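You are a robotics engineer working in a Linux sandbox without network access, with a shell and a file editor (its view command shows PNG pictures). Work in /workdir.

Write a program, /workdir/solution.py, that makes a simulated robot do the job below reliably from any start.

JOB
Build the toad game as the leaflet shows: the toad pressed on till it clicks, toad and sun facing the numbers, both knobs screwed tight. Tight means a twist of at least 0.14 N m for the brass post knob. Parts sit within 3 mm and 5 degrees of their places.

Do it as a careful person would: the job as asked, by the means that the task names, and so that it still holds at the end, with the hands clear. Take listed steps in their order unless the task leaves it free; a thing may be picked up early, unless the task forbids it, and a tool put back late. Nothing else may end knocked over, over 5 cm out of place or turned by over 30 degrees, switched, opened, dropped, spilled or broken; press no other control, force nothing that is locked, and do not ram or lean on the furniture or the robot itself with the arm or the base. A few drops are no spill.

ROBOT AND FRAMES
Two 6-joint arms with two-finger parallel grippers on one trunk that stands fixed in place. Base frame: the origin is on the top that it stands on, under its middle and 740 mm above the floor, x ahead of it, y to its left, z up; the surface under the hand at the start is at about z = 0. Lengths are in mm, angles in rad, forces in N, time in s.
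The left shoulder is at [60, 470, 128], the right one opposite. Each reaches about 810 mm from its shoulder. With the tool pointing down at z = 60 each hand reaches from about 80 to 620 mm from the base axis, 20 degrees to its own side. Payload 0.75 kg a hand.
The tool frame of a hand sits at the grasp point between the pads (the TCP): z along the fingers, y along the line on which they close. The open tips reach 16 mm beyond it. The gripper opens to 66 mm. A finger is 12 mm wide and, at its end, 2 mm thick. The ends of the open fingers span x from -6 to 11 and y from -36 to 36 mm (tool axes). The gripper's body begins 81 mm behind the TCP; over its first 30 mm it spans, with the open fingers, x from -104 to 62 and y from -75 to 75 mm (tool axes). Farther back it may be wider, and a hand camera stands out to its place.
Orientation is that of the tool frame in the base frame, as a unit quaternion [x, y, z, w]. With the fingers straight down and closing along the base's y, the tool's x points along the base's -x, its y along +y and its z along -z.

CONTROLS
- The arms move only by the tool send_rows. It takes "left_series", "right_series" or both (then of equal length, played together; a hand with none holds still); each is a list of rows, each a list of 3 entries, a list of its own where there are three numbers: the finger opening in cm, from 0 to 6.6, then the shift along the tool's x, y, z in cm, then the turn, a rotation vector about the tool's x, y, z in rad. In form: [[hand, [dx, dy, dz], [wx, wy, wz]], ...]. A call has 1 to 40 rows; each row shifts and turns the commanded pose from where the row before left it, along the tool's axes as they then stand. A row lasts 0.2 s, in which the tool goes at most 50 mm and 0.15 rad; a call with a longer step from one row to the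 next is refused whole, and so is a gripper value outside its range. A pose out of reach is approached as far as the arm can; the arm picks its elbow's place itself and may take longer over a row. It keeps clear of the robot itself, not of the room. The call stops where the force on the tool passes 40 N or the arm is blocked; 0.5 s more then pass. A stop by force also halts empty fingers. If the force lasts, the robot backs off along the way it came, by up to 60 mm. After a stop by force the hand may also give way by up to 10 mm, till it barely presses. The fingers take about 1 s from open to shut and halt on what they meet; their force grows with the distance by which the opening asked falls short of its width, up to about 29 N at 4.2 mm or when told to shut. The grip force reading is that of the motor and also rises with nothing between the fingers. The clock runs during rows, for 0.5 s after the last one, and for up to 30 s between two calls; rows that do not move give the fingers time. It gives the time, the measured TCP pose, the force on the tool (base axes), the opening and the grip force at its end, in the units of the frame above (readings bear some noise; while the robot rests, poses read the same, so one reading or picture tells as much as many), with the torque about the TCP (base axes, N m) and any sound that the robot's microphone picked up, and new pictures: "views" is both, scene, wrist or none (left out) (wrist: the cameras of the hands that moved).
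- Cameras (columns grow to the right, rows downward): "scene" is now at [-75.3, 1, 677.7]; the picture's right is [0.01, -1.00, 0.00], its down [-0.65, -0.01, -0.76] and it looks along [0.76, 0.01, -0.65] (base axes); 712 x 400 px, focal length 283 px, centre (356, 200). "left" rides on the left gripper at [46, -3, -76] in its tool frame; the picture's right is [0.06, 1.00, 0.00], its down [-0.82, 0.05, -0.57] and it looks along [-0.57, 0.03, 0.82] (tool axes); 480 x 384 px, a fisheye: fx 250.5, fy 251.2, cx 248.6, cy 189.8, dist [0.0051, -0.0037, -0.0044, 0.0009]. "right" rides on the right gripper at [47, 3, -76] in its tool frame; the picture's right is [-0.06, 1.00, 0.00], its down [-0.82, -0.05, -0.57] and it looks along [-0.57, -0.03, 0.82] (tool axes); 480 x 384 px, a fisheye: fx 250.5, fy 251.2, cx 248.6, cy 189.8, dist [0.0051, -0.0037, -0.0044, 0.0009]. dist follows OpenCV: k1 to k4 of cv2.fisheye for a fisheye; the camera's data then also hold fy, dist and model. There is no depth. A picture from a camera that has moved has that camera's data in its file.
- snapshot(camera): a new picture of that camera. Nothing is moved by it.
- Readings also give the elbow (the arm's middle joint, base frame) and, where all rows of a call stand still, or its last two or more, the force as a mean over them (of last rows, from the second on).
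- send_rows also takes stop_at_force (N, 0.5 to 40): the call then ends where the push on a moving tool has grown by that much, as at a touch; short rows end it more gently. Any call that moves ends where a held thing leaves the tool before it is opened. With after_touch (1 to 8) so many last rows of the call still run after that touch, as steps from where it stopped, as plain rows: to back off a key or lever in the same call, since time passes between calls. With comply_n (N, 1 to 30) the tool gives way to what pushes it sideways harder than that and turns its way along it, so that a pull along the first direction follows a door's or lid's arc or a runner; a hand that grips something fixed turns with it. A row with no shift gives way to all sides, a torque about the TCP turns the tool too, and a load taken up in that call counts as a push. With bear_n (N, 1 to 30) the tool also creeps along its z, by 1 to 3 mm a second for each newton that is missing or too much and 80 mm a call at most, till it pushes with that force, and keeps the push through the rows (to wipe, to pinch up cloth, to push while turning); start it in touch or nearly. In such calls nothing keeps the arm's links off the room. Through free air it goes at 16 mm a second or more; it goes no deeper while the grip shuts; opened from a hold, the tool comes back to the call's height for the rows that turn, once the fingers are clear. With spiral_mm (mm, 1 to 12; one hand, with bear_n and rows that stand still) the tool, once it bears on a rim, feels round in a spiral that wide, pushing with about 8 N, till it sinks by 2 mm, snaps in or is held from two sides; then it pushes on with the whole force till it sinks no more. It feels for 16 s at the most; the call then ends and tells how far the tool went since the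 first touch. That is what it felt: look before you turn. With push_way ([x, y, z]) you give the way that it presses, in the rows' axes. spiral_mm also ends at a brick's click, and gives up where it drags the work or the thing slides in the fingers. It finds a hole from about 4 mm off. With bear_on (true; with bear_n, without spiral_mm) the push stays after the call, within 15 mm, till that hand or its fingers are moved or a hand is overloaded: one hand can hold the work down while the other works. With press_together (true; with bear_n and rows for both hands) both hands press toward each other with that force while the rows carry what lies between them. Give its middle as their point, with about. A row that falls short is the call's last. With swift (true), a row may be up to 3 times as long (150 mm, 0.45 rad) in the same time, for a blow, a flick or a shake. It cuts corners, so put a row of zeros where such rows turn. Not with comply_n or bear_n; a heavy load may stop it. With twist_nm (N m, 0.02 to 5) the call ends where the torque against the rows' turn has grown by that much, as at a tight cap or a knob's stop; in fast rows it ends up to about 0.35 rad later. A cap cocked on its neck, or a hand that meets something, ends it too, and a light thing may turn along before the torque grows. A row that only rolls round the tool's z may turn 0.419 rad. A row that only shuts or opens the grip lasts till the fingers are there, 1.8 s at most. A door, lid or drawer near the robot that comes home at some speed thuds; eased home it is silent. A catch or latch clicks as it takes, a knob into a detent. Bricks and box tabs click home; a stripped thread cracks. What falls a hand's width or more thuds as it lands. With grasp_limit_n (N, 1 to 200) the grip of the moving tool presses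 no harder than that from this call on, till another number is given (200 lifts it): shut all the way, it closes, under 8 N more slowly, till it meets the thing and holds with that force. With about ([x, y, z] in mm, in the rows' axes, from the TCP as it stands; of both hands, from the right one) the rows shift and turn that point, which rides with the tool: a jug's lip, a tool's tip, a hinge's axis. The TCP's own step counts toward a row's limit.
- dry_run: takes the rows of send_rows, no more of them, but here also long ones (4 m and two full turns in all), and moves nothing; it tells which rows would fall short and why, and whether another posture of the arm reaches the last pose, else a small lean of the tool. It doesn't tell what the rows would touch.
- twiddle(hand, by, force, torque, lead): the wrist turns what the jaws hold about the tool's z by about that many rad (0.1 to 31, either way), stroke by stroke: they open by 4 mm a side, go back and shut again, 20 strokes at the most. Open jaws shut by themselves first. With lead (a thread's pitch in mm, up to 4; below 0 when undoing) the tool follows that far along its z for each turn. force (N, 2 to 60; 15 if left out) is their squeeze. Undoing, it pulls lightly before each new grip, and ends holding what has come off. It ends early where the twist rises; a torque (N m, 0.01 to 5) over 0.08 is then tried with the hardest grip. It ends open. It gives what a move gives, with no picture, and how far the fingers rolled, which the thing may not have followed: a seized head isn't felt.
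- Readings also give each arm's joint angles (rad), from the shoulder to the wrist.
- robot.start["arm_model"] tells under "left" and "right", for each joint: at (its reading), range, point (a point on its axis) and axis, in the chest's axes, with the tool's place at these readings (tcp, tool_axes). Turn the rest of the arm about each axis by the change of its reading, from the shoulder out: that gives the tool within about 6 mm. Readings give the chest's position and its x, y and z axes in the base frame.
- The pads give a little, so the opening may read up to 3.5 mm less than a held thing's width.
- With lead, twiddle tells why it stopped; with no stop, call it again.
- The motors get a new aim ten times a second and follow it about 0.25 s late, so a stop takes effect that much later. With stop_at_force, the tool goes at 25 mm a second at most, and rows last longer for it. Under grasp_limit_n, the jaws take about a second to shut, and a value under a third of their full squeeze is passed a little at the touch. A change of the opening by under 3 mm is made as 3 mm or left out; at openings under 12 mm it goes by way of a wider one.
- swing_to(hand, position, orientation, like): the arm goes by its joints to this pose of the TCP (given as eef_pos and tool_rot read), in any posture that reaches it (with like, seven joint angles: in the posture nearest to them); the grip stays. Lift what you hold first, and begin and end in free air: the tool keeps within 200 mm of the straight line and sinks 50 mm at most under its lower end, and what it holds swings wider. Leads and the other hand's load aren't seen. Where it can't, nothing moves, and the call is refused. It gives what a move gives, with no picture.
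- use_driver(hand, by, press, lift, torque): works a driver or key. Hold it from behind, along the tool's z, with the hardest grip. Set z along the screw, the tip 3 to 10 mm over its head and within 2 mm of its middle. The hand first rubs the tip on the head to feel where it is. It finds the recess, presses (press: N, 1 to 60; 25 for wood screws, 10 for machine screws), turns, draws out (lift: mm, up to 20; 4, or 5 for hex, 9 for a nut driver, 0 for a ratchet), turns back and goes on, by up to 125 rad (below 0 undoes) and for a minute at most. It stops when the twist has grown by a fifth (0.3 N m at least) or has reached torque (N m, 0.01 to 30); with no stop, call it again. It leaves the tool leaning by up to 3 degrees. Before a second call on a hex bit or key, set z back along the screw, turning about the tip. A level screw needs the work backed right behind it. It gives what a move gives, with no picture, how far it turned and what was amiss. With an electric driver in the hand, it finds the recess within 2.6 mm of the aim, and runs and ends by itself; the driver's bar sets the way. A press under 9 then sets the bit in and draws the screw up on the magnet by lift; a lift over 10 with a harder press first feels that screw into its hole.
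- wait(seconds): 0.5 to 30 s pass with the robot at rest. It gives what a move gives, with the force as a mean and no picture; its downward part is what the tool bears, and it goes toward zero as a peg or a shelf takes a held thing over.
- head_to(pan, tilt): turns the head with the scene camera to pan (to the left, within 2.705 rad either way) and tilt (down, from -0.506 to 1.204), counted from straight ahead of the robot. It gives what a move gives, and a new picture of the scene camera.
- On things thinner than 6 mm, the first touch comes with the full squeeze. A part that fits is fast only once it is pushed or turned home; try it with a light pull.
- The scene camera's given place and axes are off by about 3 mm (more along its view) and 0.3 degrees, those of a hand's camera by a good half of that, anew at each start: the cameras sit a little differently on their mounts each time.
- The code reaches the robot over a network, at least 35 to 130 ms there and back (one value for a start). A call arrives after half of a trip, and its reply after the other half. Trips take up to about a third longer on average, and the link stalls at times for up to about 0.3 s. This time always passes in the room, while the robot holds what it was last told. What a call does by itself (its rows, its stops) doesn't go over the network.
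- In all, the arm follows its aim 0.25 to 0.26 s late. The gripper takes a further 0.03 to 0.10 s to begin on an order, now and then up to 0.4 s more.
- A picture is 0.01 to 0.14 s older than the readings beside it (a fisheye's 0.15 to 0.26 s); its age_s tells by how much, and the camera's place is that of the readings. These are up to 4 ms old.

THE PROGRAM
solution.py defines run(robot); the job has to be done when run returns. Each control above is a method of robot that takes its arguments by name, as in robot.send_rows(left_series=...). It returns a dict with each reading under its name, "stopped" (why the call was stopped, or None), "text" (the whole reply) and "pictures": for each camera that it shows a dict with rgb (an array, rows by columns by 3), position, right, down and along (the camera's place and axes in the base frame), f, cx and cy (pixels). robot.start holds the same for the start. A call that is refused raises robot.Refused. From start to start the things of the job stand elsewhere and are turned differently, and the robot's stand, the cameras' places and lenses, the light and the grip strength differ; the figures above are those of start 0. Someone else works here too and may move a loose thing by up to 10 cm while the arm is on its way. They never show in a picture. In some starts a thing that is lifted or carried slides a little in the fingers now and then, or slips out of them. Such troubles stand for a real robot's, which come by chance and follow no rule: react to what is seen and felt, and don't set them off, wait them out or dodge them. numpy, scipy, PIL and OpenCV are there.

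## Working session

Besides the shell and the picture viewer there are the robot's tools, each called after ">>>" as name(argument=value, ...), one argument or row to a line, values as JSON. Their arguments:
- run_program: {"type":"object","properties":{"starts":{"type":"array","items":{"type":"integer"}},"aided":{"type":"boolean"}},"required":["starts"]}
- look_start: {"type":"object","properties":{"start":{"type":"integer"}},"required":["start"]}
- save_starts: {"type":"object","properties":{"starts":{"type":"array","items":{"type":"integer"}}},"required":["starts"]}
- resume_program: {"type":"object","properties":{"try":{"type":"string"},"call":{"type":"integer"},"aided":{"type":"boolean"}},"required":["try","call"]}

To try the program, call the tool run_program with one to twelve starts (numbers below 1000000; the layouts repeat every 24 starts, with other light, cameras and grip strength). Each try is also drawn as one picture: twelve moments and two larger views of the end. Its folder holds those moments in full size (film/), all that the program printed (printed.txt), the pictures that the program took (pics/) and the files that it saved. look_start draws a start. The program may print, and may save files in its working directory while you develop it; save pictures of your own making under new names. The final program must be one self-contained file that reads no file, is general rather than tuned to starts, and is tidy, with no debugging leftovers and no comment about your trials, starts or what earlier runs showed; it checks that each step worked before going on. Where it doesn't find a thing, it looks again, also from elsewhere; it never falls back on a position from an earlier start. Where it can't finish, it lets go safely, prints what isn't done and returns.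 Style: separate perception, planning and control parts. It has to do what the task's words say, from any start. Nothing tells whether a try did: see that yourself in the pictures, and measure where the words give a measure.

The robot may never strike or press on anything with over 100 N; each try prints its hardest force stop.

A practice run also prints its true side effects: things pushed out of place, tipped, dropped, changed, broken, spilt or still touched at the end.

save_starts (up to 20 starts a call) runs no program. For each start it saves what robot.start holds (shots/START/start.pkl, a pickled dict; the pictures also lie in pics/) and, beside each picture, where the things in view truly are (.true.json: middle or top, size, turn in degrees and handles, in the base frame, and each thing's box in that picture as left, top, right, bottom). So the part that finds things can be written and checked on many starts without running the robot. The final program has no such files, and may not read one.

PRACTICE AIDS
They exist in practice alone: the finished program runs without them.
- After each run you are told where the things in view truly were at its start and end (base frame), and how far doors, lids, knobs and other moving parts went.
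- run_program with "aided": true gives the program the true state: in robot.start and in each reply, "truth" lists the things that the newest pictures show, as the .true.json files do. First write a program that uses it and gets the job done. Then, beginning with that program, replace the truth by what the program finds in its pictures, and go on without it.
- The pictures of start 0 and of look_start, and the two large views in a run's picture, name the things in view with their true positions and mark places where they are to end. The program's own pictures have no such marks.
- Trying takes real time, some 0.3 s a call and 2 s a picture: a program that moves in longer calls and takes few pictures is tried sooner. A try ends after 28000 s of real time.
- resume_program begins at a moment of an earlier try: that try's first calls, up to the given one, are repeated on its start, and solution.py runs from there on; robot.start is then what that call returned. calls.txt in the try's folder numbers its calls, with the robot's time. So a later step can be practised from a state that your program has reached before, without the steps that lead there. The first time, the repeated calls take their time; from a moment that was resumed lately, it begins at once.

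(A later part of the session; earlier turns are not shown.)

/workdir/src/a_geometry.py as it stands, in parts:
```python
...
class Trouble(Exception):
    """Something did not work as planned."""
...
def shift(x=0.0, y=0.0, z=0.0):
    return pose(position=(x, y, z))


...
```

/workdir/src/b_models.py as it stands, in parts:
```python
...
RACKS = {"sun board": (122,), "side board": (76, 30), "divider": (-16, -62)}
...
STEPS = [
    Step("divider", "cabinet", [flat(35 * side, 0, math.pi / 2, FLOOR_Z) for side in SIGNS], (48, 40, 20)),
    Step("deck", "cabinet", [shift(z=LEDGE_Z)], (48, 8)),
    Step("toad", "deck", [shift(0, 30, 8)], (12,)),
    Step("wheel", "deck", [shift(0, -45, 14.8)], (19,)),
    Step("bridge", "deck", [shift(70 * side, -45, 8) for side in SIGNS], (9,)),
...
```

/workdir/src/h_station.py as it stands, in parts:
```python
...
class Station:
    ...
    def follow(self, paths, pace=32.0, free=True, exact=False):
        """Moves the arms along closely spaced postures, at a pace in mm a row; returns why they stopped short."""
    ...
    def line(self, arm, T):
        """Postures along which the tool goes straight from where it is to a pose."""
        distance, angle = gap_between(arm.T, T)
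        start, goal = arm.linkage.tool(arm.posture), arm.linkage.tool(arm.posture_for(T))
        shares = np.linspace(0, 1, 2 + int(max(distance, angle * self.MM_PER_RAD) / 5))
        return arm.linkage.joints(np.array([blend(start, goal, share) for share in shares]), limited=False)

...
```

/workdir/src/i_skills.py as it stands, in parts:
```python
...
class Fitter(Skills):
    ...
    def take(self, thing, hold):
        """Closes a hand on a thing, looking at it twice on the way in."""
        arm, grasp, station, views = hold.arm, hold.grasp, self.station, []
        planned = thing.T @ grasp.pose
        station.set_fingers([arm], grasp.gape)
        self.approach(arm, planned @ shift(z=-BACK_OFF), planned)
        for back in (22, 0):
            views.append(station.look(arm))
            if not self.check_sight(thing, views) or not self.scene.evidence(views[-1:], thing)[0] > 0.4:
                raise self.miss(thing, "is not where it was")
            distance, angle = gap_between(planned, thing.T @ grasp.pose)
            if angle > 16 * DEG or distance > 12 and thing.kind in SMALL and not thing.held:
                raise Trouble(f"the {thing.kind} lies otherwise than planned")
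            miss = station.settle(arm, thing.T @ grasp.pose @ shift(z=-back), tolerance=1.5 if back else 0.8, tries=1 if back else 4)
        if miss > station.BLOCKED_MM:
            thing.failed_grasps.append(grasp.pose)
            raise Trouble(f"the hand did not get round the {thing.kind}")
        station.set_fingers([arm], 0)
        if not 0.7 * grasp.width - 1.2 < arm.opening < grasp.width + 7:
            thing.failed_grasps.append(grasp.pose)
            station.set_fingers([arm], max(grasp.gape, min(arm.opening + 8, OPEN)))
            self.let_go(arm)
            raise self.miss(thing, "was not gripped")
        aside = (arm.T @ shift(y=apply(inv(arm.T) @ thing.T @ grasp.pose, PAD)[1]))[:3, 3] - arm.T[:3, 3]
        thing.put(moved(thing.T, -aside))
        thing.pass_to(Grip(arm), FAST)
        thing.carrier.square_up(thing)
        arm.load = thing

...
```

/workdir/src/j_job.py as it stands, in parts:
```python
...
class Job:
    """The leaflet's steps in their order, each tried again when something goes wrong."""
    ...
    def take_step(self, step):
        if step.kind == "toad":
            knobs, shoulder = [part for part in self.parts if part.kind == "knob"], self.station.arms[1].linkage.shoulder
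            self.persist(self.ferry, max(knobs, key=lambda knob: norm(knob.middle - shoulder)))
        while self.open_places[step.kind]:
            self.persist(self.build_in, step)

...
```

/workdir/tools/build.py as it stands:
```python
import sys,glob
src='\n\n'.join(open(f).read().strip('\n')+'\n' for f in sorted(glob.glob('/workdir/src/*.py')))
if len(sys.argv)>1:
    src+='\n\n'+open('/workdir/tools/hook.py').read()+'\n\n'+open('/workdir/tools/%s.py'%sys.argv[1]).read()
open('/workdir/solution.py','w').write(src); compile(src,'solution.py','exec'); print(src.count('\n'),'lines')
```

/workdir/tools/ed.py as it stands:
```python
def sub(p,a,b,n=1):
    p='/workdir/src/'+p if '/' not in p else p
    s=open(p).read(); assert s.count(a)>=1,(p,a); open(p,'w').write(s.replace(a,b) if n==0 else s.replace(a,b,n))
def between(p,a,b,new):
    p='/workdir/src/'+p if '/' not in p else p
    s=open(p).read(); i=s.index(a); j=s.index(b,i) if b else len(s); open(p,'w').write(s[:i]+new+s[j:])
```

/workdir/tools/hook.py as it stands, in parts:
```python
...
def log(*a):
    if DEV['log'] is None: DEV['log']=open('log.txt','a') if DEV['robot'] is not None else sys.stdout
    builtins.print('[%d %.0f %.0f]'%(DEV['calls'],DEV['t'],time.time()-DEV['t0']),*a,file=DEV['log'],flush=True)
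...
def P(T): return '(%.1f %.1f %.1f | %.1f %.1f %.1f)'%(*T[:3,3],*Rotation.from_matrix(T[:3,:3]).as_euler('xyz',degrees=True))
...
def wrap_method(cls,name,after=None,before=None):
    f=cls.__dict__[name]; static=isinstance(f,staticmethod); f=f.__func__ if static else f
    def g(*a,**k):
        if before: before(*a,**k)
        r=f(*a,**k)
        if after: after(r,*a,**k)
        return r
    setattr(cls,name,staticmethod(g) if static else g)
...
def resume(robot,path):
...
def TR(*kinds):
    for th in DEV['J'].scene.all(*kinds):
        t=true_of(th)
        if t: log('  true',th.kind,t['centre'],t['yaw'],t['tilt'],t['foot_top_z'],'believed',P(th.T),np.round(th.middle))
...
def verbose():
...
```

>>> run_program(
  starts=[345,347],
  aided=true,
)

```text
start 345: the program ran to its end; ended at 1831 s after 1159 calls; force stops 0; side effects: none; picture: runs/070_start345/film.png
truly, at the start (base frame, mm): toad game cabinet middle [480.0, 74.0, 59.0], turned -178.0 degrees; cream sun board middle [405.0, 382.0, 58.0], turned 86.0 degrees; red side board middle [451.0, 378.0, 32.0], turned 86.0 degrees; red side board middle [497.0, 375.0, 32.0], turned 86.0 degrees; pale divider middle [543.0, 371.0, 28.0], turned 86.0 degrees; pale divider middle [589.0, 368.0, 28.0], turned 86.0 degrees; green deck middle [494.0, -232.0, 40.0], turned 87.0 degrees; yellow paddle wheel middle [639.0, -240.0, 16.0], turned 87.0 degrees; chrome bridge middle [637.0, 304.0, 23.0], turned 86.0 degrees; chrome bridge middle [643.0, 450.0, 23.0], turned -124.0 degrees; brass toad middle [647.0, -158.0, 34.0], turned 87.0 degrees; brass post knob middle [638.0, -400.0, 9.0], turned -13.0 degrees; brass post knob middle [466.0, -403.0, 9.0], turned -165.0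 degrees; toad game leaflet middle [194.0, -55.0, 133.0], turned 96.0 degrees; grey parts tray middle [544.0, -235.0, 12.0], turned 87.0 degrees
truly, at the end (base frame, mm): toad game cabinet middle [504.0, 54.0, 59.0], turned 89.0 degrees; cream sun board middle [405.0, 55.0, 119.0], turned 89.0 degrees; red side board middle [503.0, -68.0, 93.0], turned 179.0 degrees; red side board middle [506.0, 176.0, 93.0], turned 179.0 degrees; pale divider middle [504.0, 89.0, 33.0], turned 179.0 degrees; green deck middle [505.0, 54.0, 75.0], turned 89.0 degrees; yellow paddle wheel middle [549.0, 53.0, 84.0], turned -91.0 degrees; chrome bridge middle [548.0, -17.0, 84.0], turned 89.0 degrees; chrome bridge middle [551.0, 123.0, 84.0], turned 89.0 degrees; brass toad middle [478.0, 54.0, 95.0], turned 89.0 degrees; brass post knob middle [638.0, -400.0, 9.0], turned -13.0 degrees; brass post knob middle [466.0, -403.0, 9.0], turned -165.0 degrees; grey parts tray middle [527.0, 376.0, 10.0], turned 86.0 degrees; grey parts tray middle [544.0, -235.0, 12.0], turned 87.0 degrees
[207] Built in: divider.
[387] Built in: divider.
[469] Built in: deck.
[573] The toad has clicked.
[573] Built in: toad.
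[657] Built in: wheel.
[712] Built in: bridge.
[768] Built in: bridge.
[828] Built in: sun board.
[842] Trouble: the side board slipped out of the left hand.
[915] Built in: side board.
[916] Trouble: the side board lies where no hand gets at it.
[964] Trouble: the side board was not gripped.
[988] Trouble: the side board was not gripped.
[1014] Trouble: the side board was not gripped.
[1038] Trouble: the side board was not gripped.
[1064] Trouble: the side board was not gripped.
[1157] Built in: side board.
[1159] open {'knob': 2} calls 1159 t 1831 real 2486

start 347: the program ran to its end; ended at 1426 s after 972 calls; force stops 0; side effects: none; picture: runs/070_start347/film.png
truly, at the start (base frame, mm): toad game cabinet middle [434.0, 6.0, 59.0], turned 91.0 degrees; cream sun board middle [348.0, 305.0, 58.0], turned 90.0 degrees; red side board middle [394.0, 305.0, 32.0], turned 90.0 degrees; red side board middle [440.0, 305.0, 32.0], turned 90.0 degrees; pale divider middle [486.0, 305.0, 28.0], turned 90.0 degrees; pale divider middle [532.0, 305.0, 28.0], turned 90.0 degrees; green deck middle [429.0, -280.0, 40.0], turned 89.0 degrees; yellow paddle wheel middle [596.0, -449.0, 11.0], turned 43.0 degrees; chrome bridge middle [585.0, 245.0, 23.0], turned 90.0 degrees; chrome bridge middle [635.0, 278.0, 18.0], turned 105.0 degrees; brass toad middle [579.0, -201.0, 34.0], turned 89.0 degrees; brass post knob middle [505.0, -447.0, 9.0], turned 88.0 degrees; brass post knob middle [589.0, -309.0, 14.0], turned -49.0 degrees; toad game leaflet middle [174.0, 124.0, 133.0], turned 92.0 degrees; grey parts tray middle [479.0, -281.0, 12.0], turned 89.0 degrees; grey parts tray middle [470.0, 305.0, 10.0], turned 90.0 degrees
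truly, at the end (base frame, mm): toad game cabinet middle [429.0, 12.0, 59.0], turned 91.0 degrees; cream sun board middle [330.0, 9.0, 119.0], turned 91.0 degrees; red side board middle [432.0, -111.0, 93.0], turned 1.0 degrees; red side board middle [427.0, 134.0, 93.0], turned -179.0 degrees; pale divider middle [428.0, 46.0, 33.0], turned -179.0 degrees; green deck middle [430.0, 13.0, 75.0], turned 91.0 degrees; yellow paddle wheel middle [476.0, 14.0, 84.0], turned 91.0 degrees; chrome bridge middle [475.0, 83.0, 84.0], turned 90.0 degrees; chrome bridge middle [477.0, -56.0, 84.0], turned 91.0 degrees; brass toad middle [404.0, 12.0, 95.0], turned 91.0 degrees; brass post knob middle [505.0, -447.0, 9.0], turned 88.0 degrees; brass post knob middle [589.0, -309.0, 14.0], turned -49.0 degrees; grey parts tray middle [469.0, 305.0, 10.0], turned 90.0 degrees; grey parts tray middle [479.0, -281.0, 12.0], turned 89.0 degrees; toad game leaflet middle [174.0, 124.0, 133.0], turned 92.0 degrees
[158] Built in: divider.
[262] Built in: divider.
[350] Built in: deck.
[511] The toad has clicked.
[511] Built in: toad.
[565] Built in: wheel.
[617] Built in: bridge.
[642] Trouble: the bridge sits askew in the hand.
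[718] Built in: bridge.
[733] Trouble: the sun board slipped out of the left hand.
[759] Trouble: the left arm finds no free path.
[818] Built in: sun board.
[887] Built in: side board.
[970] Built in: side board.
[972] open {'knob': 2} calls 972 t 1426 real 1981
```

```bash
cd /workdir; python3 tools/build.py; for s in 345 347; do grep "FORCED\|SEATS\|locate" runs/070_start$s/log.txt | awk '{printf "%s", $0; if (/SEATS/ && ++n%1==0) print ""; else printf " ## "}' | sed 's/\[[0-9]* [0-9]* [0-9]*\]//g' | cut -c1-260; done; awk -F'[][ ]' '$2>=828 && $2<=1100' runs/070_start345/log.txt | grep -v "watch\|slow\|FORCED\|SEATS\|locate" | cut -c1-210
```

```text
3037 lines
 locate 2 [0.95 0.99] ##  FORCED divider True x 0.3..0.3 y -0.6..-0.3 z -0.1..0.2 ##  locate 3 [0.94 0.99] ##  SEATS divider True x 0.2..0.2 y -0.4..-0.4 z -0.0..0.0
 locate 2 [0.95 0.75] ##  FORCED divider True x 0.7..0.7 y -0.4..-0.3 z -0.4..-0.2 ##  locate 3 [0.94 0.77] ##  SEATS divider True x 0.3..0.3 y -0.2..-0.2 z 0.0..0.0
 locate 2 [0.92 0.97] ##  FORCED deck True x 0.2..0.6 y -0.3..0.2 z 0.4..1.1 ##  locate 3 [0.93 0.95] ##  SEATS deck True x 0.4..0.4 y 0.0..0.0 z -0.0..-0.0
 locate 2 [0.71 0.97] ##  FORCED toad True x 0.1..0.5 y 0.3..0.7 z -0.4..1.2 ##  locate 3 [0.71 0.97] ##  SEATS toad True x -0.0..-0.0 y 0.0..0.0 z -0.0..-0.0
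 locate 2 [0.84 0.94] ##  FORCED wheel True x 0.1..0.1 y 0.0..0.1 z 0.5..0.6 ##  locate 3 [0.65 0.91] ##  SEATS wheel True x -0.0..-0.0 y -0.1..0.1 z 0.2..0.3
 locate 2 [0.81 0.76] ##  FORCED bridge True x -0.0..0.1 y 0.4..0.4 z -1.6..1.9 ##  locate 3 [0.82 0.76] ##  SEATS bridge True x 0.2..0.2 y 0.3..0.3 z -0.0..0.0
 locate 2 [0.81 0.8 ] ##  FORCED bridge True x 0.4..0.4 y 0.7..0.9 z 0.3..0.7 ##  locate 3 [0.8  0.74] ##  SEATS bridge True x 0.3..0.3 y 0.6..0.6 z -0.0..-0.0
 locate 2 [0.91 0.88] ##  FORCED sun board True x 0.6..0.6 y -0.7..-0.4 z -0.1..0.6 ##  locate 3 [0.91 0.89] ##  SEATS sun board True x 0.7..0.7 y -0.1..-0.1 z -0.0..-0.0
 locate 2 [0.87 0.96] ##  FORCED side board True x 0.1..0.1 y 0.4..0.4 z -0.2..-0.0 ##  locate 3 [0.9  0.96] ##  SEATS side board True x -0.0..-0.0 y -0.3..-0.3 z -0.0..-0.0
 locate 2 [0.94 0.93] ##  FORCED side board True x -0.2..-0.2 y -0.3..-0.3 z 0.3..0.3 ##  locate 3 [0.95 0.95] ##  SEATS side board True x -0.2..-0.2 y -0.1..-0.1 z -0.0..-0.0
 locate 2 [0.94 0.92] ##  FORCED divider True x 0.2..0.2 y 0.4..0.5 z 0.3..0.4 ##  locate 3 [0.92 0.93] ##  SEATS divider True x 0.3..0.3 y 0.5..0.5 z -0.0..0.0
 locate 2 [0.91 1.  ] ##  FORCED divider True x -0.2..-0.2 y 0.1..0.1 z 0.3..0.5 ##  locate 3 [0.91 1.  ] ##  SEATS divider True x -0.3..-0.3 y 0.4..0.4 z -0.0..0.0
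 locate 2 [0.92 0.97] ##  FORCED deck True x 0.6..0.9 y -0.9..-0.6 z 0.2..0.8 ##  locate 3 [0.93 0.97] ##  SEATS deck True x 0.5..0.5 y -0.9..-0.9 z -0.0..0.0
 locate 2 [0.77 0.93] ##  FORCED toad True x -0.6..0.5 y -0.7..0.2 z 1.1..1.8 ##  locate 3 [0.74 0.9 ] ##  SEATS toad True x 0.0..0.3 y -0.4..-0.2 z 1.0..2.1
 locate 2 [0.85 0.95] ##  FORCED wheel True x -0.7..-0.7 y 0.7..0.7 z 0.1..0.7 ##  locate 3 [0.71 0.91] ##  SEATS wheel True x -0.6..-0.6 y 0.6..0.6 z 0.2..0.8
 locate 2 [0.85 0.77] ##  FORCED bridge True x -0.7..-0.5 y -1.2..-0.4 z -0.7..1.0 ##  locate 3 [0.82 0.77] ##  SEATS bridge True x -0.4..-0.4 y -0.2..-0.2 z -0.0..0.0
 locate 2 [0.85 0.7 ] ##  FORCED bridge True x -0.2..-0.2 y 0.2..0.3 z -0.3..0.4 ##  locate 3 [0.85 0.68] ##  SEATS bridge True x -0.1..-0.1 y 0.1..0.1 z 0.0..0.0
 locate 2 [0.95 0.95] ##  FORCED sun board True x -0.4..-0.4 y 0.3..0.5 z -0.3..-0.2 ##  locate 3 [0.95 0.93] ##  SEATS sun board True x -0.4..-0.4 y 0.4..0.4 z 0.0..0.0
 locate 2 [0.94 0.96] ##  FORCED side board True x 0.6..0.6 y 0.1..0.4 z -0.4..0.4 ##  locate 3 [0.93 0.97] ##  SEATS side board True x 0.6..0.6 y -0.0..-0.0 z 0.0..0.0
 locate 2 [0.9  0.96] ##  FORCED side board True x 0.6..0.6 y 0.0..0.2 z -0.3..0.4 ##  locate 3 [0.92 0.96] ##  SEATS side board True x 0.3..0.3 y -0.4..-0.4 z 0.0..0.0
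[828 1161 1599]   true cabinet [430.0, 69.0, 59.0] 89.0 0 [0.0, 117.0] believed (429.8 69.8 0.0 | -0.0 -0.0 89.4) [430.  70.  58.]
[828 1161 1599]   true sun board [332.0, 70.0, 119.0] 89.0 0 [66.0, 172.0] believed (330.7 70.9 66.0 | -0.0 -0.0 89.4) [331.  71. 119.]
[828 1161 1599] PRINT Built in: sun board.
[828 1161 1599] ===== build_in side board
[828 1161 1599] CHECKPOINT
[829 1161 1600] table [('cabinet', 0.89), ('deck tray', 0.92), ('leaflet', 0.63), ('board tray', 0.92)]
[829 1161 1600] ROUTE side board left fit 0.3 pad[ 0  0 41] lean0 w6 (431.2 192.0 66.0 | 0.0 -0.0 -0.6) None
[829 1161 1601] ROUTE side board left hand over 10.9 pad[76  0 27] lean30 w6 (399.7 -90.6 174.4 | -20.8 -0.4 85.5) pad[ 0  0 41] lean15 w6
[829 1161 1601] ROUTE side board left fit 0.3 pad[ 0  0 41] lean0 w6 (431.2 192.0 66.0 | 0.0 -0.0 -0.6) None
[829 1161 1601] ROUTE side board left hand over 11.0 pad[76  0 27] lean30 w6 (399.7 -90.6 174.4 | -20.8 -0.4 85.5) pad[ 0  0 41] lean15 w6
[829 1161 1601] ROUTE side board left fit 0.3 pad[ 0  0 41] lean0 w6 (431.2 192.0 66.0 | 0.0 -0.0 -0.6) None
[833 1169 1607] sight side board True [0.93 0.87] (451.8 380.8 5.0 | 0.0 -0.0 85.7) 
[836 1172 1611] sight side board True [0.94 0.88] (451.7 382.9 5.0 | 0.0 0.0 85.7) 
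[838 1175 1614] fingers 0 [5.1]
[841 1178 1618] sight side board True [0.84 0.85] (452.0 383.8 18.6 | -0.3 0.2 85.8) 
[841 1178 1618] ROUTE side board left fit 0.3 pad[-1  0 50] lean0 w5 (431.2 192.0 66.0 | 0.0 -0.0 -0.6) None
[842 1182 1623] REPLY send_rows stopped in row 15 (left hand): the held thing left the tool; the commanded pose is now the measured one | ["left joints allow a turn about the tool's z of: [3.84, -2.269]", 'hear
[842 1182 1623] PRINT Trouble: the side board slipped out of the left hand.
[847 1186 1628] table [('cabinet', 0.89), ('deck tray', 0.92), ('leaflet', 0.63), ('board tray', 0.88)]
[852 1196 1648] search side board True (452.0 208.1 4.5 | 74.4 0.3 177.2) [0.92 0.96]
[855 1210 1673] search side board True (451.2 208.2 2.7 | 72.8 -0.1 177.3) [0.92 0.97]
[855 1210 1674] ROUTE side board left fit inf pad[-76   0  27] lean45 w6 (430.4 192.5 66.0 | 0.0 0.0 179.5) None
[855 1210 1674] ROUTE side board left fit inf pad[-76   0  27] lean45 w6 (428.4 -51.5 66.0 | 0.0 0.0 179.5) None
[855 1210 1674] ROUTE side board left fit 0.3 pad[ 0  0 41] lean0 w6 (430.4 192.5 66.0 | -0.0 -0.0 -0.5) None
[855 1210 1674] ROUTE side board left hand over 10.9 pad[76  0 27] lean30 w6 (399.7 -90.6 174.4 | -20.8 -0.4 85.5) pad[ 0  0 41] lean15 w6
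[855 1210 1674] ROUTE side board left fit 0.3 pad[ 0  0 41] lean0 w6 (430.4 192.5 66.0 | -0.0 -0.0 -0.5) None
[859 1235 1695] sight side board True [0.93 0.89] (497.1 377.2 5.0 | -0.0 0.0 85.7) 
[862 1238 1698] sight side board True [0.94 0.89] (497.5 377.1 5.0 | -0.0 -0.0 85.6) 
[865 1241 1701] fingers 0 [5.1]
[868 1244 1707] sight side board True [0.95 0.87] (496.4 377.6 28.3 | 0.5 -0.9 85.7) 
[868 1244 1707] ROUTE side board left fit 0.3 pad[ 0  0 41] lean1 w5 (430.4 192.5 66.0 | -0.0 0.0 179.5) None
[874 1257 1725] sight side board True [0.86 0.67] (431.8 192.5 119.7 | -0.2 -0.3 179.3) 
[880 1266 1740] sight side board True [0.8  0.91] (432.1 191.8 120.7 | -0.0 0.7 179.4) 
[880 1266 1740] observed 3 x -1.3..-1.3 y 0.2..0.3 z 53.5..55.9 (0.07 0.69 0.15 | -0.08 -0.45 0.17) [0.88 0.85]
[893 1278 1758] lowered (-0.37 0.07 -1.44 | 0.00 0.28 0.04) [0.7 0.2 2.2]
[906 1288 1778] lowered (0.14 0.09 -2.55 | -0.08 0.11 -0.02) [ 1.7 -0.2 10.6]
[906 1288 1778] INSERTED side board x -0.2..-0.2 y 0.1..0.2 z -0.1..0.2
[912 1292 1786] sight side board True [0.88 0.96] (431.1 192.0 65.9 | 0.8 -0.0 179.4) x 0.1..0.1 y 0.4..0.4 z -0.2..-0.0
[915 1304 1797]   true cabinet [430.0, 69.0, 59.0] 89.0 0 [0.0, 117.0] believed (429.8 70.4 -0.0 | 0.0 0.0 89.4) [430.  70.  58.]
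[915 1304 1797]   true side board [432.0, 191.0, 93.0] 179.0 0 [66.0, 120.0] believed (431.1 192.4 66.0 | 0.0 -0.0 179.4) [431. 192.  93.]
[915 1304 1797]   true side board [453.0, 232.0, 11.0] -3.0 72 [-1.0, 22.0] believed (453.3 206.3 11.0 | 75.9 0.2 176.9) [455. 233.  18.]
[915 1304 1797] PRINT Built in: side board.
[915 1304 1797] ===== build_in side board
[915 1304 1797] CHECKPOINT
[916 1304 1799] table [('cabinet', 0.9), ('deck tray', 0.92), ('leaflet', 0.62), ('board tray', 0.91)]
[916 1304 1802] ROUTE side board left fit inf pad[-76   0  27] lean45 w6 (428.7 -51.9 66.0 | -0.0 0.0 179.5) None
[916 1304 1804] TIGHT None
[916 1304 1804] PRINT Trouble: the side board lies where no hand gets at it.
[917 1304 1809] table [('cabinet', 0.9), ('deck tray', 0.92), ('leaflet', 0.63), ('board tray', 0.87)]
[922 1316 1824] search side board True (452.7 208.1 7.7 | 82.2 -0.7 177.4) [0.94 0.96]
[925 1332 1845] search side board True (451.8 208.3 3.5 | 73.3 -0.1 177.4) [0.91 0.97]
[925 1332 1851] pull 8 (505.0 55.5 0.0 | 0.0 0.0 89.4) goal (505.0 55.5 -0.0 | -0.0 0.0 89.4) crowd 20 ['(122.0 -92.4 92.5 | -180.0 -20.0 -90.0)', '(-119.0 98.0 94.0 | 180.0 0.0 180.0)']
[935 1369 1883] fingers 0 [23.8, 23.8]
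[945 1378 1911] hauled (502.4 56.9 0.0 | -0.0 -0.0 88.8) [23.8, 23.8]
[945 1378 1911]   true cabinet [503.0, 56.0, 59.0] 89.0 0 [0.0, 117.0] believed (502.4 56.9 0.0 | -0.0 -0.0 88.8) [502.  57.  58.]
[949 1382 1917] find_near cabinet True (504.2 56.8 0.0 | -0.0 -0.0 89.3) [0.85 0.82]
[949 1382 1918] ROUTE side board left fit inf pad[-76   0  27] lean45 w6 (500.7 -65.9 66.0 | -0.0 0.0 179.0) None
[949 1382 1920] TIGHT ('left', 'pad[75  8 20] lean83 w39')
[953 1395 1931] sight side board True [0.92 0.82] (446.8 206.4 5.2 | 73.0 -0.8 177.3) 
[956 1398 1934] sight side board True [0.92 0.79] (447.3 206.5 4.6 | 72.9 -0.7 177.3) 
[960 1403 1938] fingers 0 [0.0]
[964 1408 1942] PRINT Trouble: the side board was not gripped.
[966 1409 1944] table [('cabinet', 0.86), ('deck tray', 0.91), ('leaflet', 0.63), ('board tray', 0.91)]
[971 1416 1959] search side board True (453.5 194.1 6.3 | 88.9 1.0 177.2) [0.86 0.6 ]
[974 1434 1988] search side board True (453.6 194.1 3.8 | 91.6 0.2 177.2) [0.89 0.86]
[974 1434 1992] ROUTE side board left fit inf pad[-76   0  27] lean45 w6 (500.2 -65.7 66.0 | 0.0 0.0 178.8) None
[974 1434 1994] TIGHT ('left', 'pad[77  7 20] lean93 w39')
[978 1462 2012] sight side board True [0.92 0.79] (454.4 194.5 7.1 | 91.0 -1.5 177.4) 
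[981 1464 2015] sight side board True [0.92 0.83] (454.1 194.2 7.1 | 91.0 -0.8 177.6) 
[984 1468 2017] fingers 0 [0.0]
[988 1473 2024] PRINT Trouble: the side board was not gripped.
[990 1474 2026] table [('cabinet', 0.87), ('deck tray', 0.92), ('leaflet', 0.64), ('board tray', 0.91)]
[995 1482 2039] search side board True (452.2 192.8 8.1 | 92.2 -1.5 178.5) [0.9  0.45]
[998 1495 2064] search side board True (452.6 192.2 4.0 | -91.9 0.3 -1.3) [0.93 0.75]
[998 1495 2067] ROUTE side board left fit inf pad[-76   0  27] lean45 w6 (500.0 -65.3 66.0 | 0.0 0.0 178.8) None
[998 1495 2069] TIGHT ('left', 'pad[-76  -8  20] lean88 w39')
[1002 1523 2089] sight side board True [0.93 0.35] (451.7 191.8 7.2 | -92.3 0.7 -1.6) 
[1005 1525 2092] sight side board True [0.94 0.41] (451.8 192.0 8.8 | -92.9 -0.0 -1.4) 
[1010 1531 2096] fingers 0 [0.0]
[1014 1535 2100] PRINT Trouble: the side board was not gripped.
[1016 1536 2102] table [('cabinet', 0.86), ('deck tray', 0.92), ('leaflet', 0.64), ('board tray', 0.91)]
[1021 1548 2119] search side board True (452.8 196.9 3.0 | -83.3 -0.7 4.3) [0.89 0.62]
[1024 1561 2141] search side board True (452.8 196.4 4.4 | -92.7 -0.2 4.6) [0.93 0.89]
[1024 1561 2142] ROUTE side board left fit inf pad[-76   0  27] lean45 w6 (500.6 -66.1 66.0 | -0.0 0.0 178.9) None
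[1024 1561 2144] TIGHT ('left', 'pad[-84  -8  20] lean91 w39')
[1028 1583 2159] sight side board True [0.91 0.81] (450.0 196.2 6.4 | -91.4 1.1 4.3) 
[1031 1586 2162] sight side board True [0.91 0.83] (450.4 195.3 6.5 | -91.4 1.1 4.4) 
[1034 1590 2166] fingers 0 [0.0]
[1038 1594 2170] PRINT Trouble: the side board was not gripped.
[1040 1596 2172] table [('cabinet', 0.9), ('deck tray', 0.91), ('leaflet', 0.67), ('board tray', 0.92)]
[1045 1601 2185] search side board True (453.0 196.9 3.3 | -83.2 -0.0 5.1) [0.89 0.66]
[1048 1613 2207] search side board True (452.7 196.6 4.3 | -92.5 -0.1 5.3) [0.92 0.9 ]
[1048 1613 2209] ROUTE side board left fit inf pad[-76   0  27] lean45 w6 (500.6 -66.7 66.0 | 0.0 0.0 178.9) None
[1048 1613 2211] TIGHT ('left', 'pad[-76  -7  20] lean91 w39')
[1052 1638 2228] sight side board True [0.9 0.8] (449.8 196.2 6.0 | -90.5 0.9 5.0) 
[1055 1641 2231] sight side board True [0.89 0.83] (450.3 195.0 5.7 | -90.4 0.9 4.9) 
[1060 1646 2236] fingers 0 [0.0]
[1064 1651 2242] PRINT Trouble: the side board was not gripped.
[1066 1652 2243] table [('cabinet', 0.87), ('deck tray', 0.92), ('leaflet', 0.65), ('board tray', 0.92)]
[1071 1662 2261] search side board True (453.4 195.0 4.1 | -84.9 -0.8 3.5) [0.87 0.7 ]
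[1074 1676 2289] search side board True (453.3 194.8 4.1 | -91.9 0.2 3.7) [0.92 0.89]
[1074 1676 2290] ROUTE side board left fit inf pad[-76   0  27] lean45 w6 (501.8 -67.5 66.0 | -0.0 0.0 179.1) None
[1074 1676 2292] TIGHT ('left', 'pad[-68  -8  20] lean90 w39')
[1078 1706 2315] sight side board True [0.94 0.47] (450.2 194.2 6.6 | -91.3 1.5 3.6) 
[1081 1709 2318] sight side board True [0.95 0.44] (450.8 194.1 6.2 | -91.5 1.5 3.6) 
[1085 1713 2322] settle miss left 1.4 [-0.5  1.1 -0.5] [-1.4  2.9  1.7] q [ 1.    0.28  2.25 -1.44  0.68 -0.9 ] dq [-1. -1.  2.  5. -1. -9.] bias [-3. -5.  3.  3. -2. -4.]
[1086 1714 2323] fingers 0 [38.2]
[1089 1718 2329] sight side board True [0.94 0.4 ] (451.7 194.3 88.8 | -91.8 0.7 3.2) 
[1089 1718 2329] ROUTE side board left hand over 11.3 pad[-69  -8  20] lean90 w38 (383.8 -74.5 178.3 | -31.1 22.3 -126.1) pad[ 0  0 41] lean30 w6
[1096 1744 2361] sight side board True [0.92 0.69] (384.0 -78.7 175.7 | -29.6 23.1 -126.5) 
[1099 1747 2366] sight side board True [0.92 0.7 ] (384.3 -78.9 175.2 | -29.3 23.2 -126.6) 
```

```bash
cd /workdir && cat > /tmp/e4.py <<'EOF'
exec(open('/workdir/tools/ed.py').read())
sub('i_skills.py','''            raise Trouble(f"the hand did not get round the {thing.kind}")
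''','''            raise Trouble(f"the hand did not get round the {thing.kind}")
        if thing.kind in RACKS and grasp.width > 10 and not thing.held:  # A flat board needs the fingertips right down beside it.
            station.follow({arm: station.line(arm, arm.T @ shift(z=4.5))}, 3.0, free=False)
''')
EOF
python3 /tmp/e4.py; cat tools/x_res.py; wc -l runs/070_start345/calls.txt; grep -n " 130[345]\.[0-9] s" runs/070_start345/calls.txt; grep -n " 1409\.[0-9] s\| 140[78]\.[0-9] s" runs/070_start345/calls.txt; ls runs/070_start345/c9*.pkl
```

```text
verbose(); Job.ATTEMPTS=4
@guarded
def run(robot):
    J=resume(robot,'064_start296/c248'); J.fastener.vain_presses=0
    try: J.take_step(STEPS[0])
    except Trouble as e: print('Stopped',e)
    TR('divider','side board')
1159 runs/070_start345/calls.txt
914:914 1303.8 s wait
915:915 1303.8 s snapshot
916:916 1305.3 s snapshot
964:964 1408.0 s send_rows
965:965 1409.0 s wait
966:966 1409.1 s snapshot
967:967 1409.7 s snapshot
runs/070_start345/c915.pkl
```

```bash
cd /workdir && cat > tools/x_res.py <<'EOF'
verbose(); Job.ATTEMPTS=5
@guarded
def run(robot):
    J=resume(robot,'070_start345/c915')
    wrap_method(Station,'set_fingers',before=lambda s,arms,o:o==0 and log('closing',P(arms[0].T),arms[0].force))
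    class Done(Exception): pass
    def stop(r,s,arm):
        TR('side board'); raise Done
    wrap_method(Fitter,'lift',stop)
    try: J.take_step(STEPS[6])
    except Done: print('lifted',[a.opening for a in J.station.arms])
    except Trouble as e: print('Stopped',e)
EOF
python3 tools/build.py x_res
```

```text
3225 lines
```

>>> resume_program(
  try="070_start345",
  call=915,
  aided=true,
)

```text
start 345: the program ran to its end; ended at 1458 s after 34 calls; force stops 0; side effects: none; picture: runs/071_start345/film.png
truly, at the start (base frame, mm): toad game cabinet middle [480.0, 74.0, 59.0], turned -178.0 degrees; cream sun board middle [405.0, 382.0, 58.0], turned 86.0 degrees; red side board middle [451.0, 378.0, 32.0], turned 86.0 degrees; red side board middle [497.0, 375.0, 32.0], turned 86.0 degrees; pale divider middle [543.0, 371.0, 28.0], turned 86.0 degrees; pale divider middle [589.0, 368.0, 28.0], turned 86.0 degrees; green deck middle [494.0, -232.0, 40.0], turned 87.0 degrees; yellow paddle wheel middle [639.0, -240.0, 16.0], turned 87.0 degrees; chrome bridge middle [637.0, 304.0, 23.0], turned 86.0 degrees; chrome bridge middle [643.0, 450.0, 23.0], turned -124.0 degrees; brass toad middle [647.0, -158.0, 34.0], turned 87.0 degrees; brass post knob middle [638.0, -400.0, 9.0], turned -13.0 degrees; brass post knob middle [466.0, -403.0, 9.0], turned -165.0 degrees; toad game leaflet middle [194.0, -55.0, 133.0], turned 96.0 degrees; grey parts tray middle [544.0, -235.0, 12.0], turned 87.0 degrees
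truly, at the end (base frame, mm): toad game cabinet middle [430.0, 69.0, 59.0], turned 89.0 degrees; cream sun board middle [332.0, 70.0, 119.0], turned 89.0 degrees; red side board middle [453.0, 232.0, 11.0], turned -3.0 degrees; red side board middle [432.0, 191.0, 93.0], turned 179.0 degrees; green deck middle [431.0, 69.0, 75.0], turned 90.0 degrees; yellow paddle wheel middle [476.0, 69.0, 84.0], turned -90.0 degrees; chrome bridge middle [475.0, -1.0, 84.0], turned 90.0 degrees; chrome bridge middle [477.0, 138.0, 84.0], turned 90.0 degrees; brass toad middle [405.0, 69.0, 95.0], turned 89.0 degrees; brass post knob middle [466.0, -403.0, 9.0], turned -165.0 degrees; grey parts tray middle [527.0, 376.0, 10.0], turned 86.0 degrees; toad game leaflet middle [194.0, -55.0, 133.0], turned 96.0 degrees; grey parts tray middle [544.0, -235.0, 12.0], turned 87.0 degrees
[916] Trouble: the side board lies where no hand gets at it.
[925] Trouble: the side board lies where no hand gets at it.
[933] Trouble: the side board lies where no hand gets at it.
[941] Trouble: the side board lies where no hand gets at it.
[949] Trouble: the side board lies where no hand gets at it.
[949] Stopped there were too many troubles with one step
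```

```bash
cd /workdir; python3 tools/build.py; grep -v "slow" runs/071_start345/log.txt | cut -c1-200 | head -50; ls runs/071_start345/c*.pkl
```

```text
3039 lines
[915 1304 1354] ===== build_in side board
[915 1304 1354] CHECKPOINT
[916 1304 1355] table [('cabinet', 0.9), ('deck tray', 0.91), ('leaflet', 0.64), ('board tray', 0.91)]
[916 1304 1358] ROUTE side board left fit inf pad[-76   0  27] lean45 w6 (428.8 -51.8 66.0 | -0.0 0.0 179.5) None
[916 1304 1360] TIGHT None
[916 1304 1360] PRINT Trouble: the side board lies where no hand gets at it.
[917 1304 1366] table [('cabinet', 0.9), ('deck tray', 0.92), ('leaflet', 0.63), ('board tray', 0.88)]
[922 1314 1380] search side board True (452.4 208.2 7.2 | 82.2 0.0 177.4) [0.94 0.95]
[925 1328 1405] search side board True (452.0 208.6 3.5 | 73.0 -0.4 177.2) [0.9  0.97]
[925 1328 1412] ROUTE side board left fit inf pad[-76   0  27] lean45 w6 (428.8 -51.4 66.0 | 0.0 0.0 179.4) None
[925 1328 1414] TIGHT None
[925 1328 1414] PRINT Trouble: the side board lies where no hand gets at it.
[926 1328 1432] table [('cabinet', 0.9), ('deck tray', 0.92), ('leaflet', 0.64), ('board tray', 0.86)]
[930 1354 1447] search side board True (451.2 207.5 6.8 | 81.3 0.6 177.2) [0.93 0.96]
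[933 1369 1474] search side board True (451.6 208.2 3.5 | -73.2 0.1 -2.8) [0.9  0.98]
[933 1369 1480] ROUTE side board left fit inf pad[-76   0  27] lean45 w6 (428.5 -51.7 66.0 | 0.0 0.0 179.4) None
[933 1369 1483] TIGHT None
[933 1369 1483] PRINT Trouble: the side board lies where no hand gets at it.
[934 1369 1502] table [('cabinet', 0.9), ('deck tray', 0.92), ('leaflet', 0.64), ('board tray', 0.85)]
[938 1399 1521] search side board True (451.8 207.9 7.4 | 81.7 0.1 177.3) [0.93 0.96]
[941 1414 1546] search side board True (451.6 208.5 3.6 | 72.9 -0.4 177.3) [0.9  0.97]
[941 1414 1552] ROUTE side board left fit inf pad[-76   0  27] lean45 w6 (428.5 -51.5 66.0 | 0.0 -0.0 179.4) None
[941 1414 1554] TIGHT None
[941 1414 1554] PRINT Trouble: the side board lies where no hand gets at it.
[942 1414 1572] table [('cabinet', 0.89), ('deck tray', 0.92), ('leaflet', 0.63), ('board tray', 0.85)]
[946 1443 1589] search side board True (452.1 207.5 4.3 | 75.4 0.2 177.2) [0.92 0.95]
[949 1458 1615] search side board True (451.9 207.8 2.9 | 72.8 -0.2 177.2) [0.92 0.96]
[949 1458 1620] ROUTE side board left fit inf pad[-76   0  27] lean45 w6 (428.6 -51.8 66.0 | 0.0 0.0 179.5) None
[949 1458 1622] TIGHT None
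[949 1458 1622] PRINT Trouble: the side board lies where no hand gets at it.
[949 1458 1622] PRINT Stopped there were too many troubles with one step
runs/071_start345/c915.pkl
```

```bash
cd /workdir; cp solution.py /tmp/final_v4.py; cp /tmp/final_v3.py solution.py; wc -l solution.py; python3 -c "import ast;ast.parse(open('solution.py').read())"; md5sum solution.py /tmp/final_v3.py; ls; nproc; uptime
```

```text
3032 solution.py
63ce96024c0e835702761da67f269a6e  solution.py
63ce96024c0e835702761da67f269a6e  /tmp/final_v3.py
pics
runs
shots
solution.py
src
start0
tools
view
2
 05:41:32 up 1 day,  4:12,  0 users,  load average: 0.09, 0.04, 0.01
```

```bash
cd /workdir; md5sum solution.py /tmp/final_v3.py; ls runs | tail -5
```

```text
63ce96024c0e835702761da67f269a6e  solution.py
63ce96024c0e835702761da67f269a6e  /tmp/final_v3.py
069_start345
069_start347
070_start345
070_start347
071_start345
```

>>> run_program(
  starts=[1019,1020,1021,1022],
  aided=false,
)

```text
start 1019: the program ran to its end; ended at 1697 s after 1154 calls; force stops 0; side effects: none; picture: runs/072_start1019/film.png
truly, at the start (base frame, mm): toad game cabinet middle [434.0, 6.0, 59.0], turned 91.0 degrees; cream sun board middle [348.0, 305.0, 58.0], turned 90.0 degrees; red side board middle [394.0, 305.0, 32.0], turned 90.0 degrees; red side board middle [440.0, 305.0, 32.0], turned 90.0 degrees; pale divider middle [486.0, 305.0, 28.0], turned 90.0 degrees; pale divider middle [532.0, 305.0, 28.0], turned 90.0 degrees; green deck middle [429.0, -280.0, 40.0], turned 89.0 degrees; yellow paddle wheel middle [596.0, -449.0, 11.0], turned 42.0 degrees; chrome bridge middle [585.0, 245.0, 23.0], turned 90.0 degrees; chrome bridge middle [636.0, 277.0, 18.0],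 turned 105.0 degrees; brass toad middle [579.0, -202.0, 34.0], turned 89.0 degrees; brass post knob middle [505.0, -447.0, 9.0], turned 88.0 degrees; brass post knob middle [589.0, -309.0, 14.0], turned -49.0 degrees; toad game leaflet middle [174.0, 124.0, 133.0], turned 92.0 degrees; grey parts tray middle [470.0, 305.0, 10.0], turned 90.0 degrees; grey parts tray middle [479.0, -281.0, 12.0], turned 89.0 degrees
truly, at the end (base frame, mm): toad game cabinet middle [429.0, 9.0, 59.0], turned 91.0 degrees; cream sun board middle [330.0, 7.0, 119.0], turned 91.0 degrees; red side board middle [430.0, -113.0, 93.0], turned 1.0 degrees; red side board middle [427.0, 131.0, 93.0], turned -179.0 degrees; green deck middle [430.0, 10.0, 75.0], turned 91.0 degrees; yellow paddle wheel middle [474.0, 10.0, 84.0], turned 91.0 degrees; chrome bridge middle [474.0, 81.0, 84.0], turned 91.0 degrees; chrome bridge middle [475.0, -59.0, 84.0], turned 91.0 degrees; brass toad middle [403.0, 10.0, 95.0], turned 91.0 degrees; brass post knob middle [330.0, -117.0, 115.0], turned 98.0 degrees; brass post knob middle [327.0, 132.0, 115.0], turned 3.0 degrees; grey parts tray middle [470.0, 305.0, 10.0], turned 90.0 degrees; grey parts tray middle [477.0, -281.0, 12.0], turned 89.0 degrees; toad game leaflet middle [174.0, 124.0, 133.0], turned 92.0 degrees
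Built in: divider.
Built in: divider.
Built in: deck.
Trouble: the toad is not where it was.
The toad has clicked.
Built in: toad.
Built in: wheel.
Built in: bridge.
Built in: bridge.
Built in: sun board.
Built in: side board.
Built in: side board.
The knob stands a twist of 0.40 N m.
The knob stands a twist of 0.30 N m.
Built in: knob.
The knob stands a twist of 0.28 N m.
The knob stands a twist of 0.39 N m.
Built in: knob.
The toad game is built.

start 1020: the program ran to its end; ended at 1892 s after 1287 calls; force stops 0; side effects: none; picture: runs/072_start1020/film.png
truly, at the start (base frame, mm): toad game cabinet middle [463.0, -3.0, 59.0], turned 85.0 degrees; cream sun board middle [381.0, 316.0, 58.0], turned 86.0 degrees; red side board middle [427.0, 313.0, 32.0], turned 86.0 degrees; red side board middle [473.0, 310.0, 32.0], turned 86.0 degrees; pale divider middle [519.0, 307.0, 28.0], turned 86.0 degrees; pale divider middle [565.0, 304.0, 28.0], turned 86.0 degrees; green deck middle [420.0, -295.0, 40.0], turned 90.0 degrees; yellow paddle wheel middle [579.0, -264.0, 16.0], turned -2.0 degrees; chrome bridge middle [614.0, 241.0, 23.0], turned 86.0 degrees; chrome bridge middle [622.0, 361.0, 23.0], turned 86.0 degrees; brass toad middle [569.0, -213.0, 34.0], turned 90.0 degrees; brass post knob middle [561.0, -340.0, 14.0], turned 108.0 degrees; brass post knob middle [525.0, -452.0, 9.0], turned 26.0 degrees; toad game leaflet middle [185.0, 119.0, 133.0], turned 86.0 degrees; grey parts tray middle [470.0, -295.0, 12.0], turned 90.0 degrees
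truly, at the end (base frame, mm): toad game cabinet middle [425.0, 10.0, 59.0], turned 88.0 degrees; cream sun board middle [326.0, 12.0, 119.0], turned 88.0 degrees; red side board middle [429.0, 132.0, 93.0], turned -2.0 degrees; red side board middle [422.0, -112.0, 93.0], turned -2.0 degrees; green deck middle [426.0, 11.0, 75.0], turned 88.0 degrees; yellow paddle wheel middle [471.0, 10.0, 84.0], turned 88.0 degrees; chrome bridge middle [469.0, -61.0, 84.0], turned 88.0 degrees; chrome bridge middle [473.0, 79.0, 84.0], turned 88.0 degrees; brass toad middle [400.0, 12.0, 95.0], turned 88.0 degrees; brass post knob middle [328.0, 138.0, 115.0], turned 96.0 degrees; brass post knob middle [321.0, -111.0, 115.0], turned 51.0 degrees; grey parts tray middle [497.0, 309.0, 10.0], turned 87.0 degrees; grey parts tray middle [470.0, -295.0, 12.0], turned 90.0 degrees; toad game leaflet middle [185.0, 119.0, 133.0], turned 86.0 degrees
Built in: divider.
Built in: divider.
Built in: deck.
Trouble: the knob sits askew in the hand.
The toad has clicked.
Built in: toad.
Built in: wheel.
Built in: bridge.
Built in: bridge.
Built in: sun board.
Built in: side board.
Built in: side board.
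Trouble: the knob is not where it was.
The knob stands a twist of 0.27 N m.
The knob stands a twist of 0.27 N m.
Built in: knob.
The knob stands a twist of 0.26 N m.
The knob stands a twist of 0.48 N m.
Built in: knob.
The toad game is built.

start 1021: the program ran to its end; ended at 1730 s after 1247 calls; force stops 0; side effects: none; picture: runs/072_start1021/film.png
truly, at the start (base frame, mm): toad game cabinet middle [473.0, -73.0, 59.0], turned 175.0 degrees; cream sun board middle [398.0, 255.0, 58.0], turned 90.0 degrees; red side board middle [444.0, 255.0, 32.0], turned 90.0 degrees; red side board middle [490.0, 255.0, 32.0], turned 90.0 degrees; pale divider middle [536.0, 255.0, 28.0], turned 90.0 degrees; pale divider middle [582.0, 255.0, 28.0], turned 90.0 degrees; green deck middle [489.0, -344.0, 40.0], turned 90.0 degrees; yellow paddle wheel middle [654.0, -345.0, 16.0], turned -114.0 degrees; chrome bridge middle [635.0, 195.0, 23.0], turned 90.0 degrees; chrome bridge middle [683.0, 314.0, 22.0], turned 1.0 degrees; brass toad middle [638.0, -262.0, 34.0], turned 90.0 degrees; brass post knob middle [611.0, -503.0, 9.0], turned 105.0 degrees; brass post knob middle [655.0, -409.0, 14.0], turned 90.0 degrees
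truly, at the end (base frame, mm): toad game cabinet middle [426.0, -46.0, 59.0], turned 90.0 degrees; cream sun board middle [327.0, -47.0, 119.0], turned 90.0 degrees; red side board middle [426.0, 77.0, 93.0], turned -180.0 degrees; red side board middle [427.0, -167.0, 93.0], turned 0.0 degrees; pale divider middle [427.0, -81.0, 33.0], turned 0.0 degrees; green deck middle [427.0, -45.0, 75.0], turned 90.0 degrees; yellow paddle wheel middle [471.0, -45.0, 84.0], turned -90.0 degrees; chrome bridge middle [471.0, -115.0, 84.0], turned 90.0 degrees; chrome bridge middle [472.0, 24.0, 84.0], turned -90.0 degrees; brass toad middle [400.0, -45.0, 95.0], turned 91.0 degrees; brass post knob middle [326.0, -170.0, 115.0], turned -167.0 degrees; brass post knob middle [326.0, 79.0, 115.0], turned 52.0 degrees; grey parts tray middle [539.0, -347.0, 12.0], turned 91.0 degrees; grey parts tray middle [520.0, 259.0, 10.0], turned 90.0 degrees
Built in: divider.
Built in: divider.
Built in: deck.
The toad has clicked.
Built in: toad.
Built in: wheel.
Built in: bridge.
Built in: bridge.
Built in: sun board.
Built in: side board.
Built in: side board.
The knob stands a twist of 0.25 N m.
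The knob stands a twist of 0.23 N m.
Built in: knob.
The knob stands a twist of 0.22 N m.
The knob stands a twist of 0.26 N m.
Built in: knob.
The toad game is built.

start 1022: the program ran to its end; ended at 1695 s after 1250 calls; force stops 0; side effects: none; picture: runs/072_start1022/film.png
truly, at the start (base frame, mm): toad game cabinet middle [524.0, -57.0, 59.0], turned -171.0 degrees; cream sun board middle [358.0, 267.0, 58.0], turned 86.0 degrees; red side board middle [404.0, 264.0, 32.0], turned 86.0 degrees; red side board middle [450.0, 261.0, 32.0], turned 86.0 degrees; pale divider middle [496.0, 258.0, 28.0], turned 86.0 degrees; pale divider middle [542.0, 255.0, 28.0], turned 86.0 degrees; green deck middle [420.0, -345.0, 40.0], turned 90.0 degrees; yellow paddle wheel middle [554.0, -368.0, 16.0], turned 7.0 degrees; chrome bridge middle [591.0, 192.0, 23.0], turned 86.0 degrees; chrome bridge middle [599.0, 286.0, 23.0], turned -39.0 degrees; brass toad middle [569.0, -263.0, 34.0], turned 90.0 degrees; brass post knob middle [581.0, -496.0, 9.0], turned -163.0 degrees; brass post knob middle [468.0, -504.0, 9.0], turned 12.0 degrees; grey parts tray middle [470.0, -345.0, 12.0], turned 90.0 degrees; toad game leaflet middle [181.0, -12.0, 133.0], turned 91.0 degrees
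truly, at the end (base frame, mm): toad game cabinet middle [427.0, -42.0, 59.0], turned 90.0 degrees; cream sun board middle [328.0, -42.0, 119.0], turned 90.0 degrees; red side board middle [426.0, -165.0, 93.0], turned 0.0 degrees; red side board middle [427.0, 80.0, 93.0], turned 180.0 degrees; pale divider middle [427.0, -77.0, 33.0], turned 0.0 degrees; green deck middle [428.0, -41.0, 75.0], turned 90.0 degrees; yellow paddle wheel middle [473.0, -40.0, 84.0], turned 90.0 degrees; chrome bridge middle [473.0, -112.0, 84.0], turned 90.0 degrees; chrome bridge middle [474.0, 28.0, 84.0], turned -91.0 degrees; brass toad middle [402.0, -41.0, 95.0], turned 88.0 degrees; brass post knob middle [327.0, 83.0, 115.0], turned -91.0 degrees; brass post knob middle [326.0, -166.0, 115.0], turned 121.0 degrees; grey parts tray middle [470.0, -345.0, 12.0], turned 90.0 degrees; grey parts tray middle [480.0, 266.0, 10.0], turned 88.0 degrees
Built in: divider.
Built in: divider.
Built in: deck.
The toad has clicked.
Built in: toad.
Built in: wheel.
Built in: bridge.
Built in: bridge.
Built in: sun board.
Built in: side board.
Built in: side board.
The knob stands a twist of 0.29 N m.
The knob stands a twist of 0.30 N m.
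Built in: knob.
The knob stands a twist of 0.24 N m.
The knob stands a twist of 0.24 N m.
Built in: knob.
The toad game is built.
```

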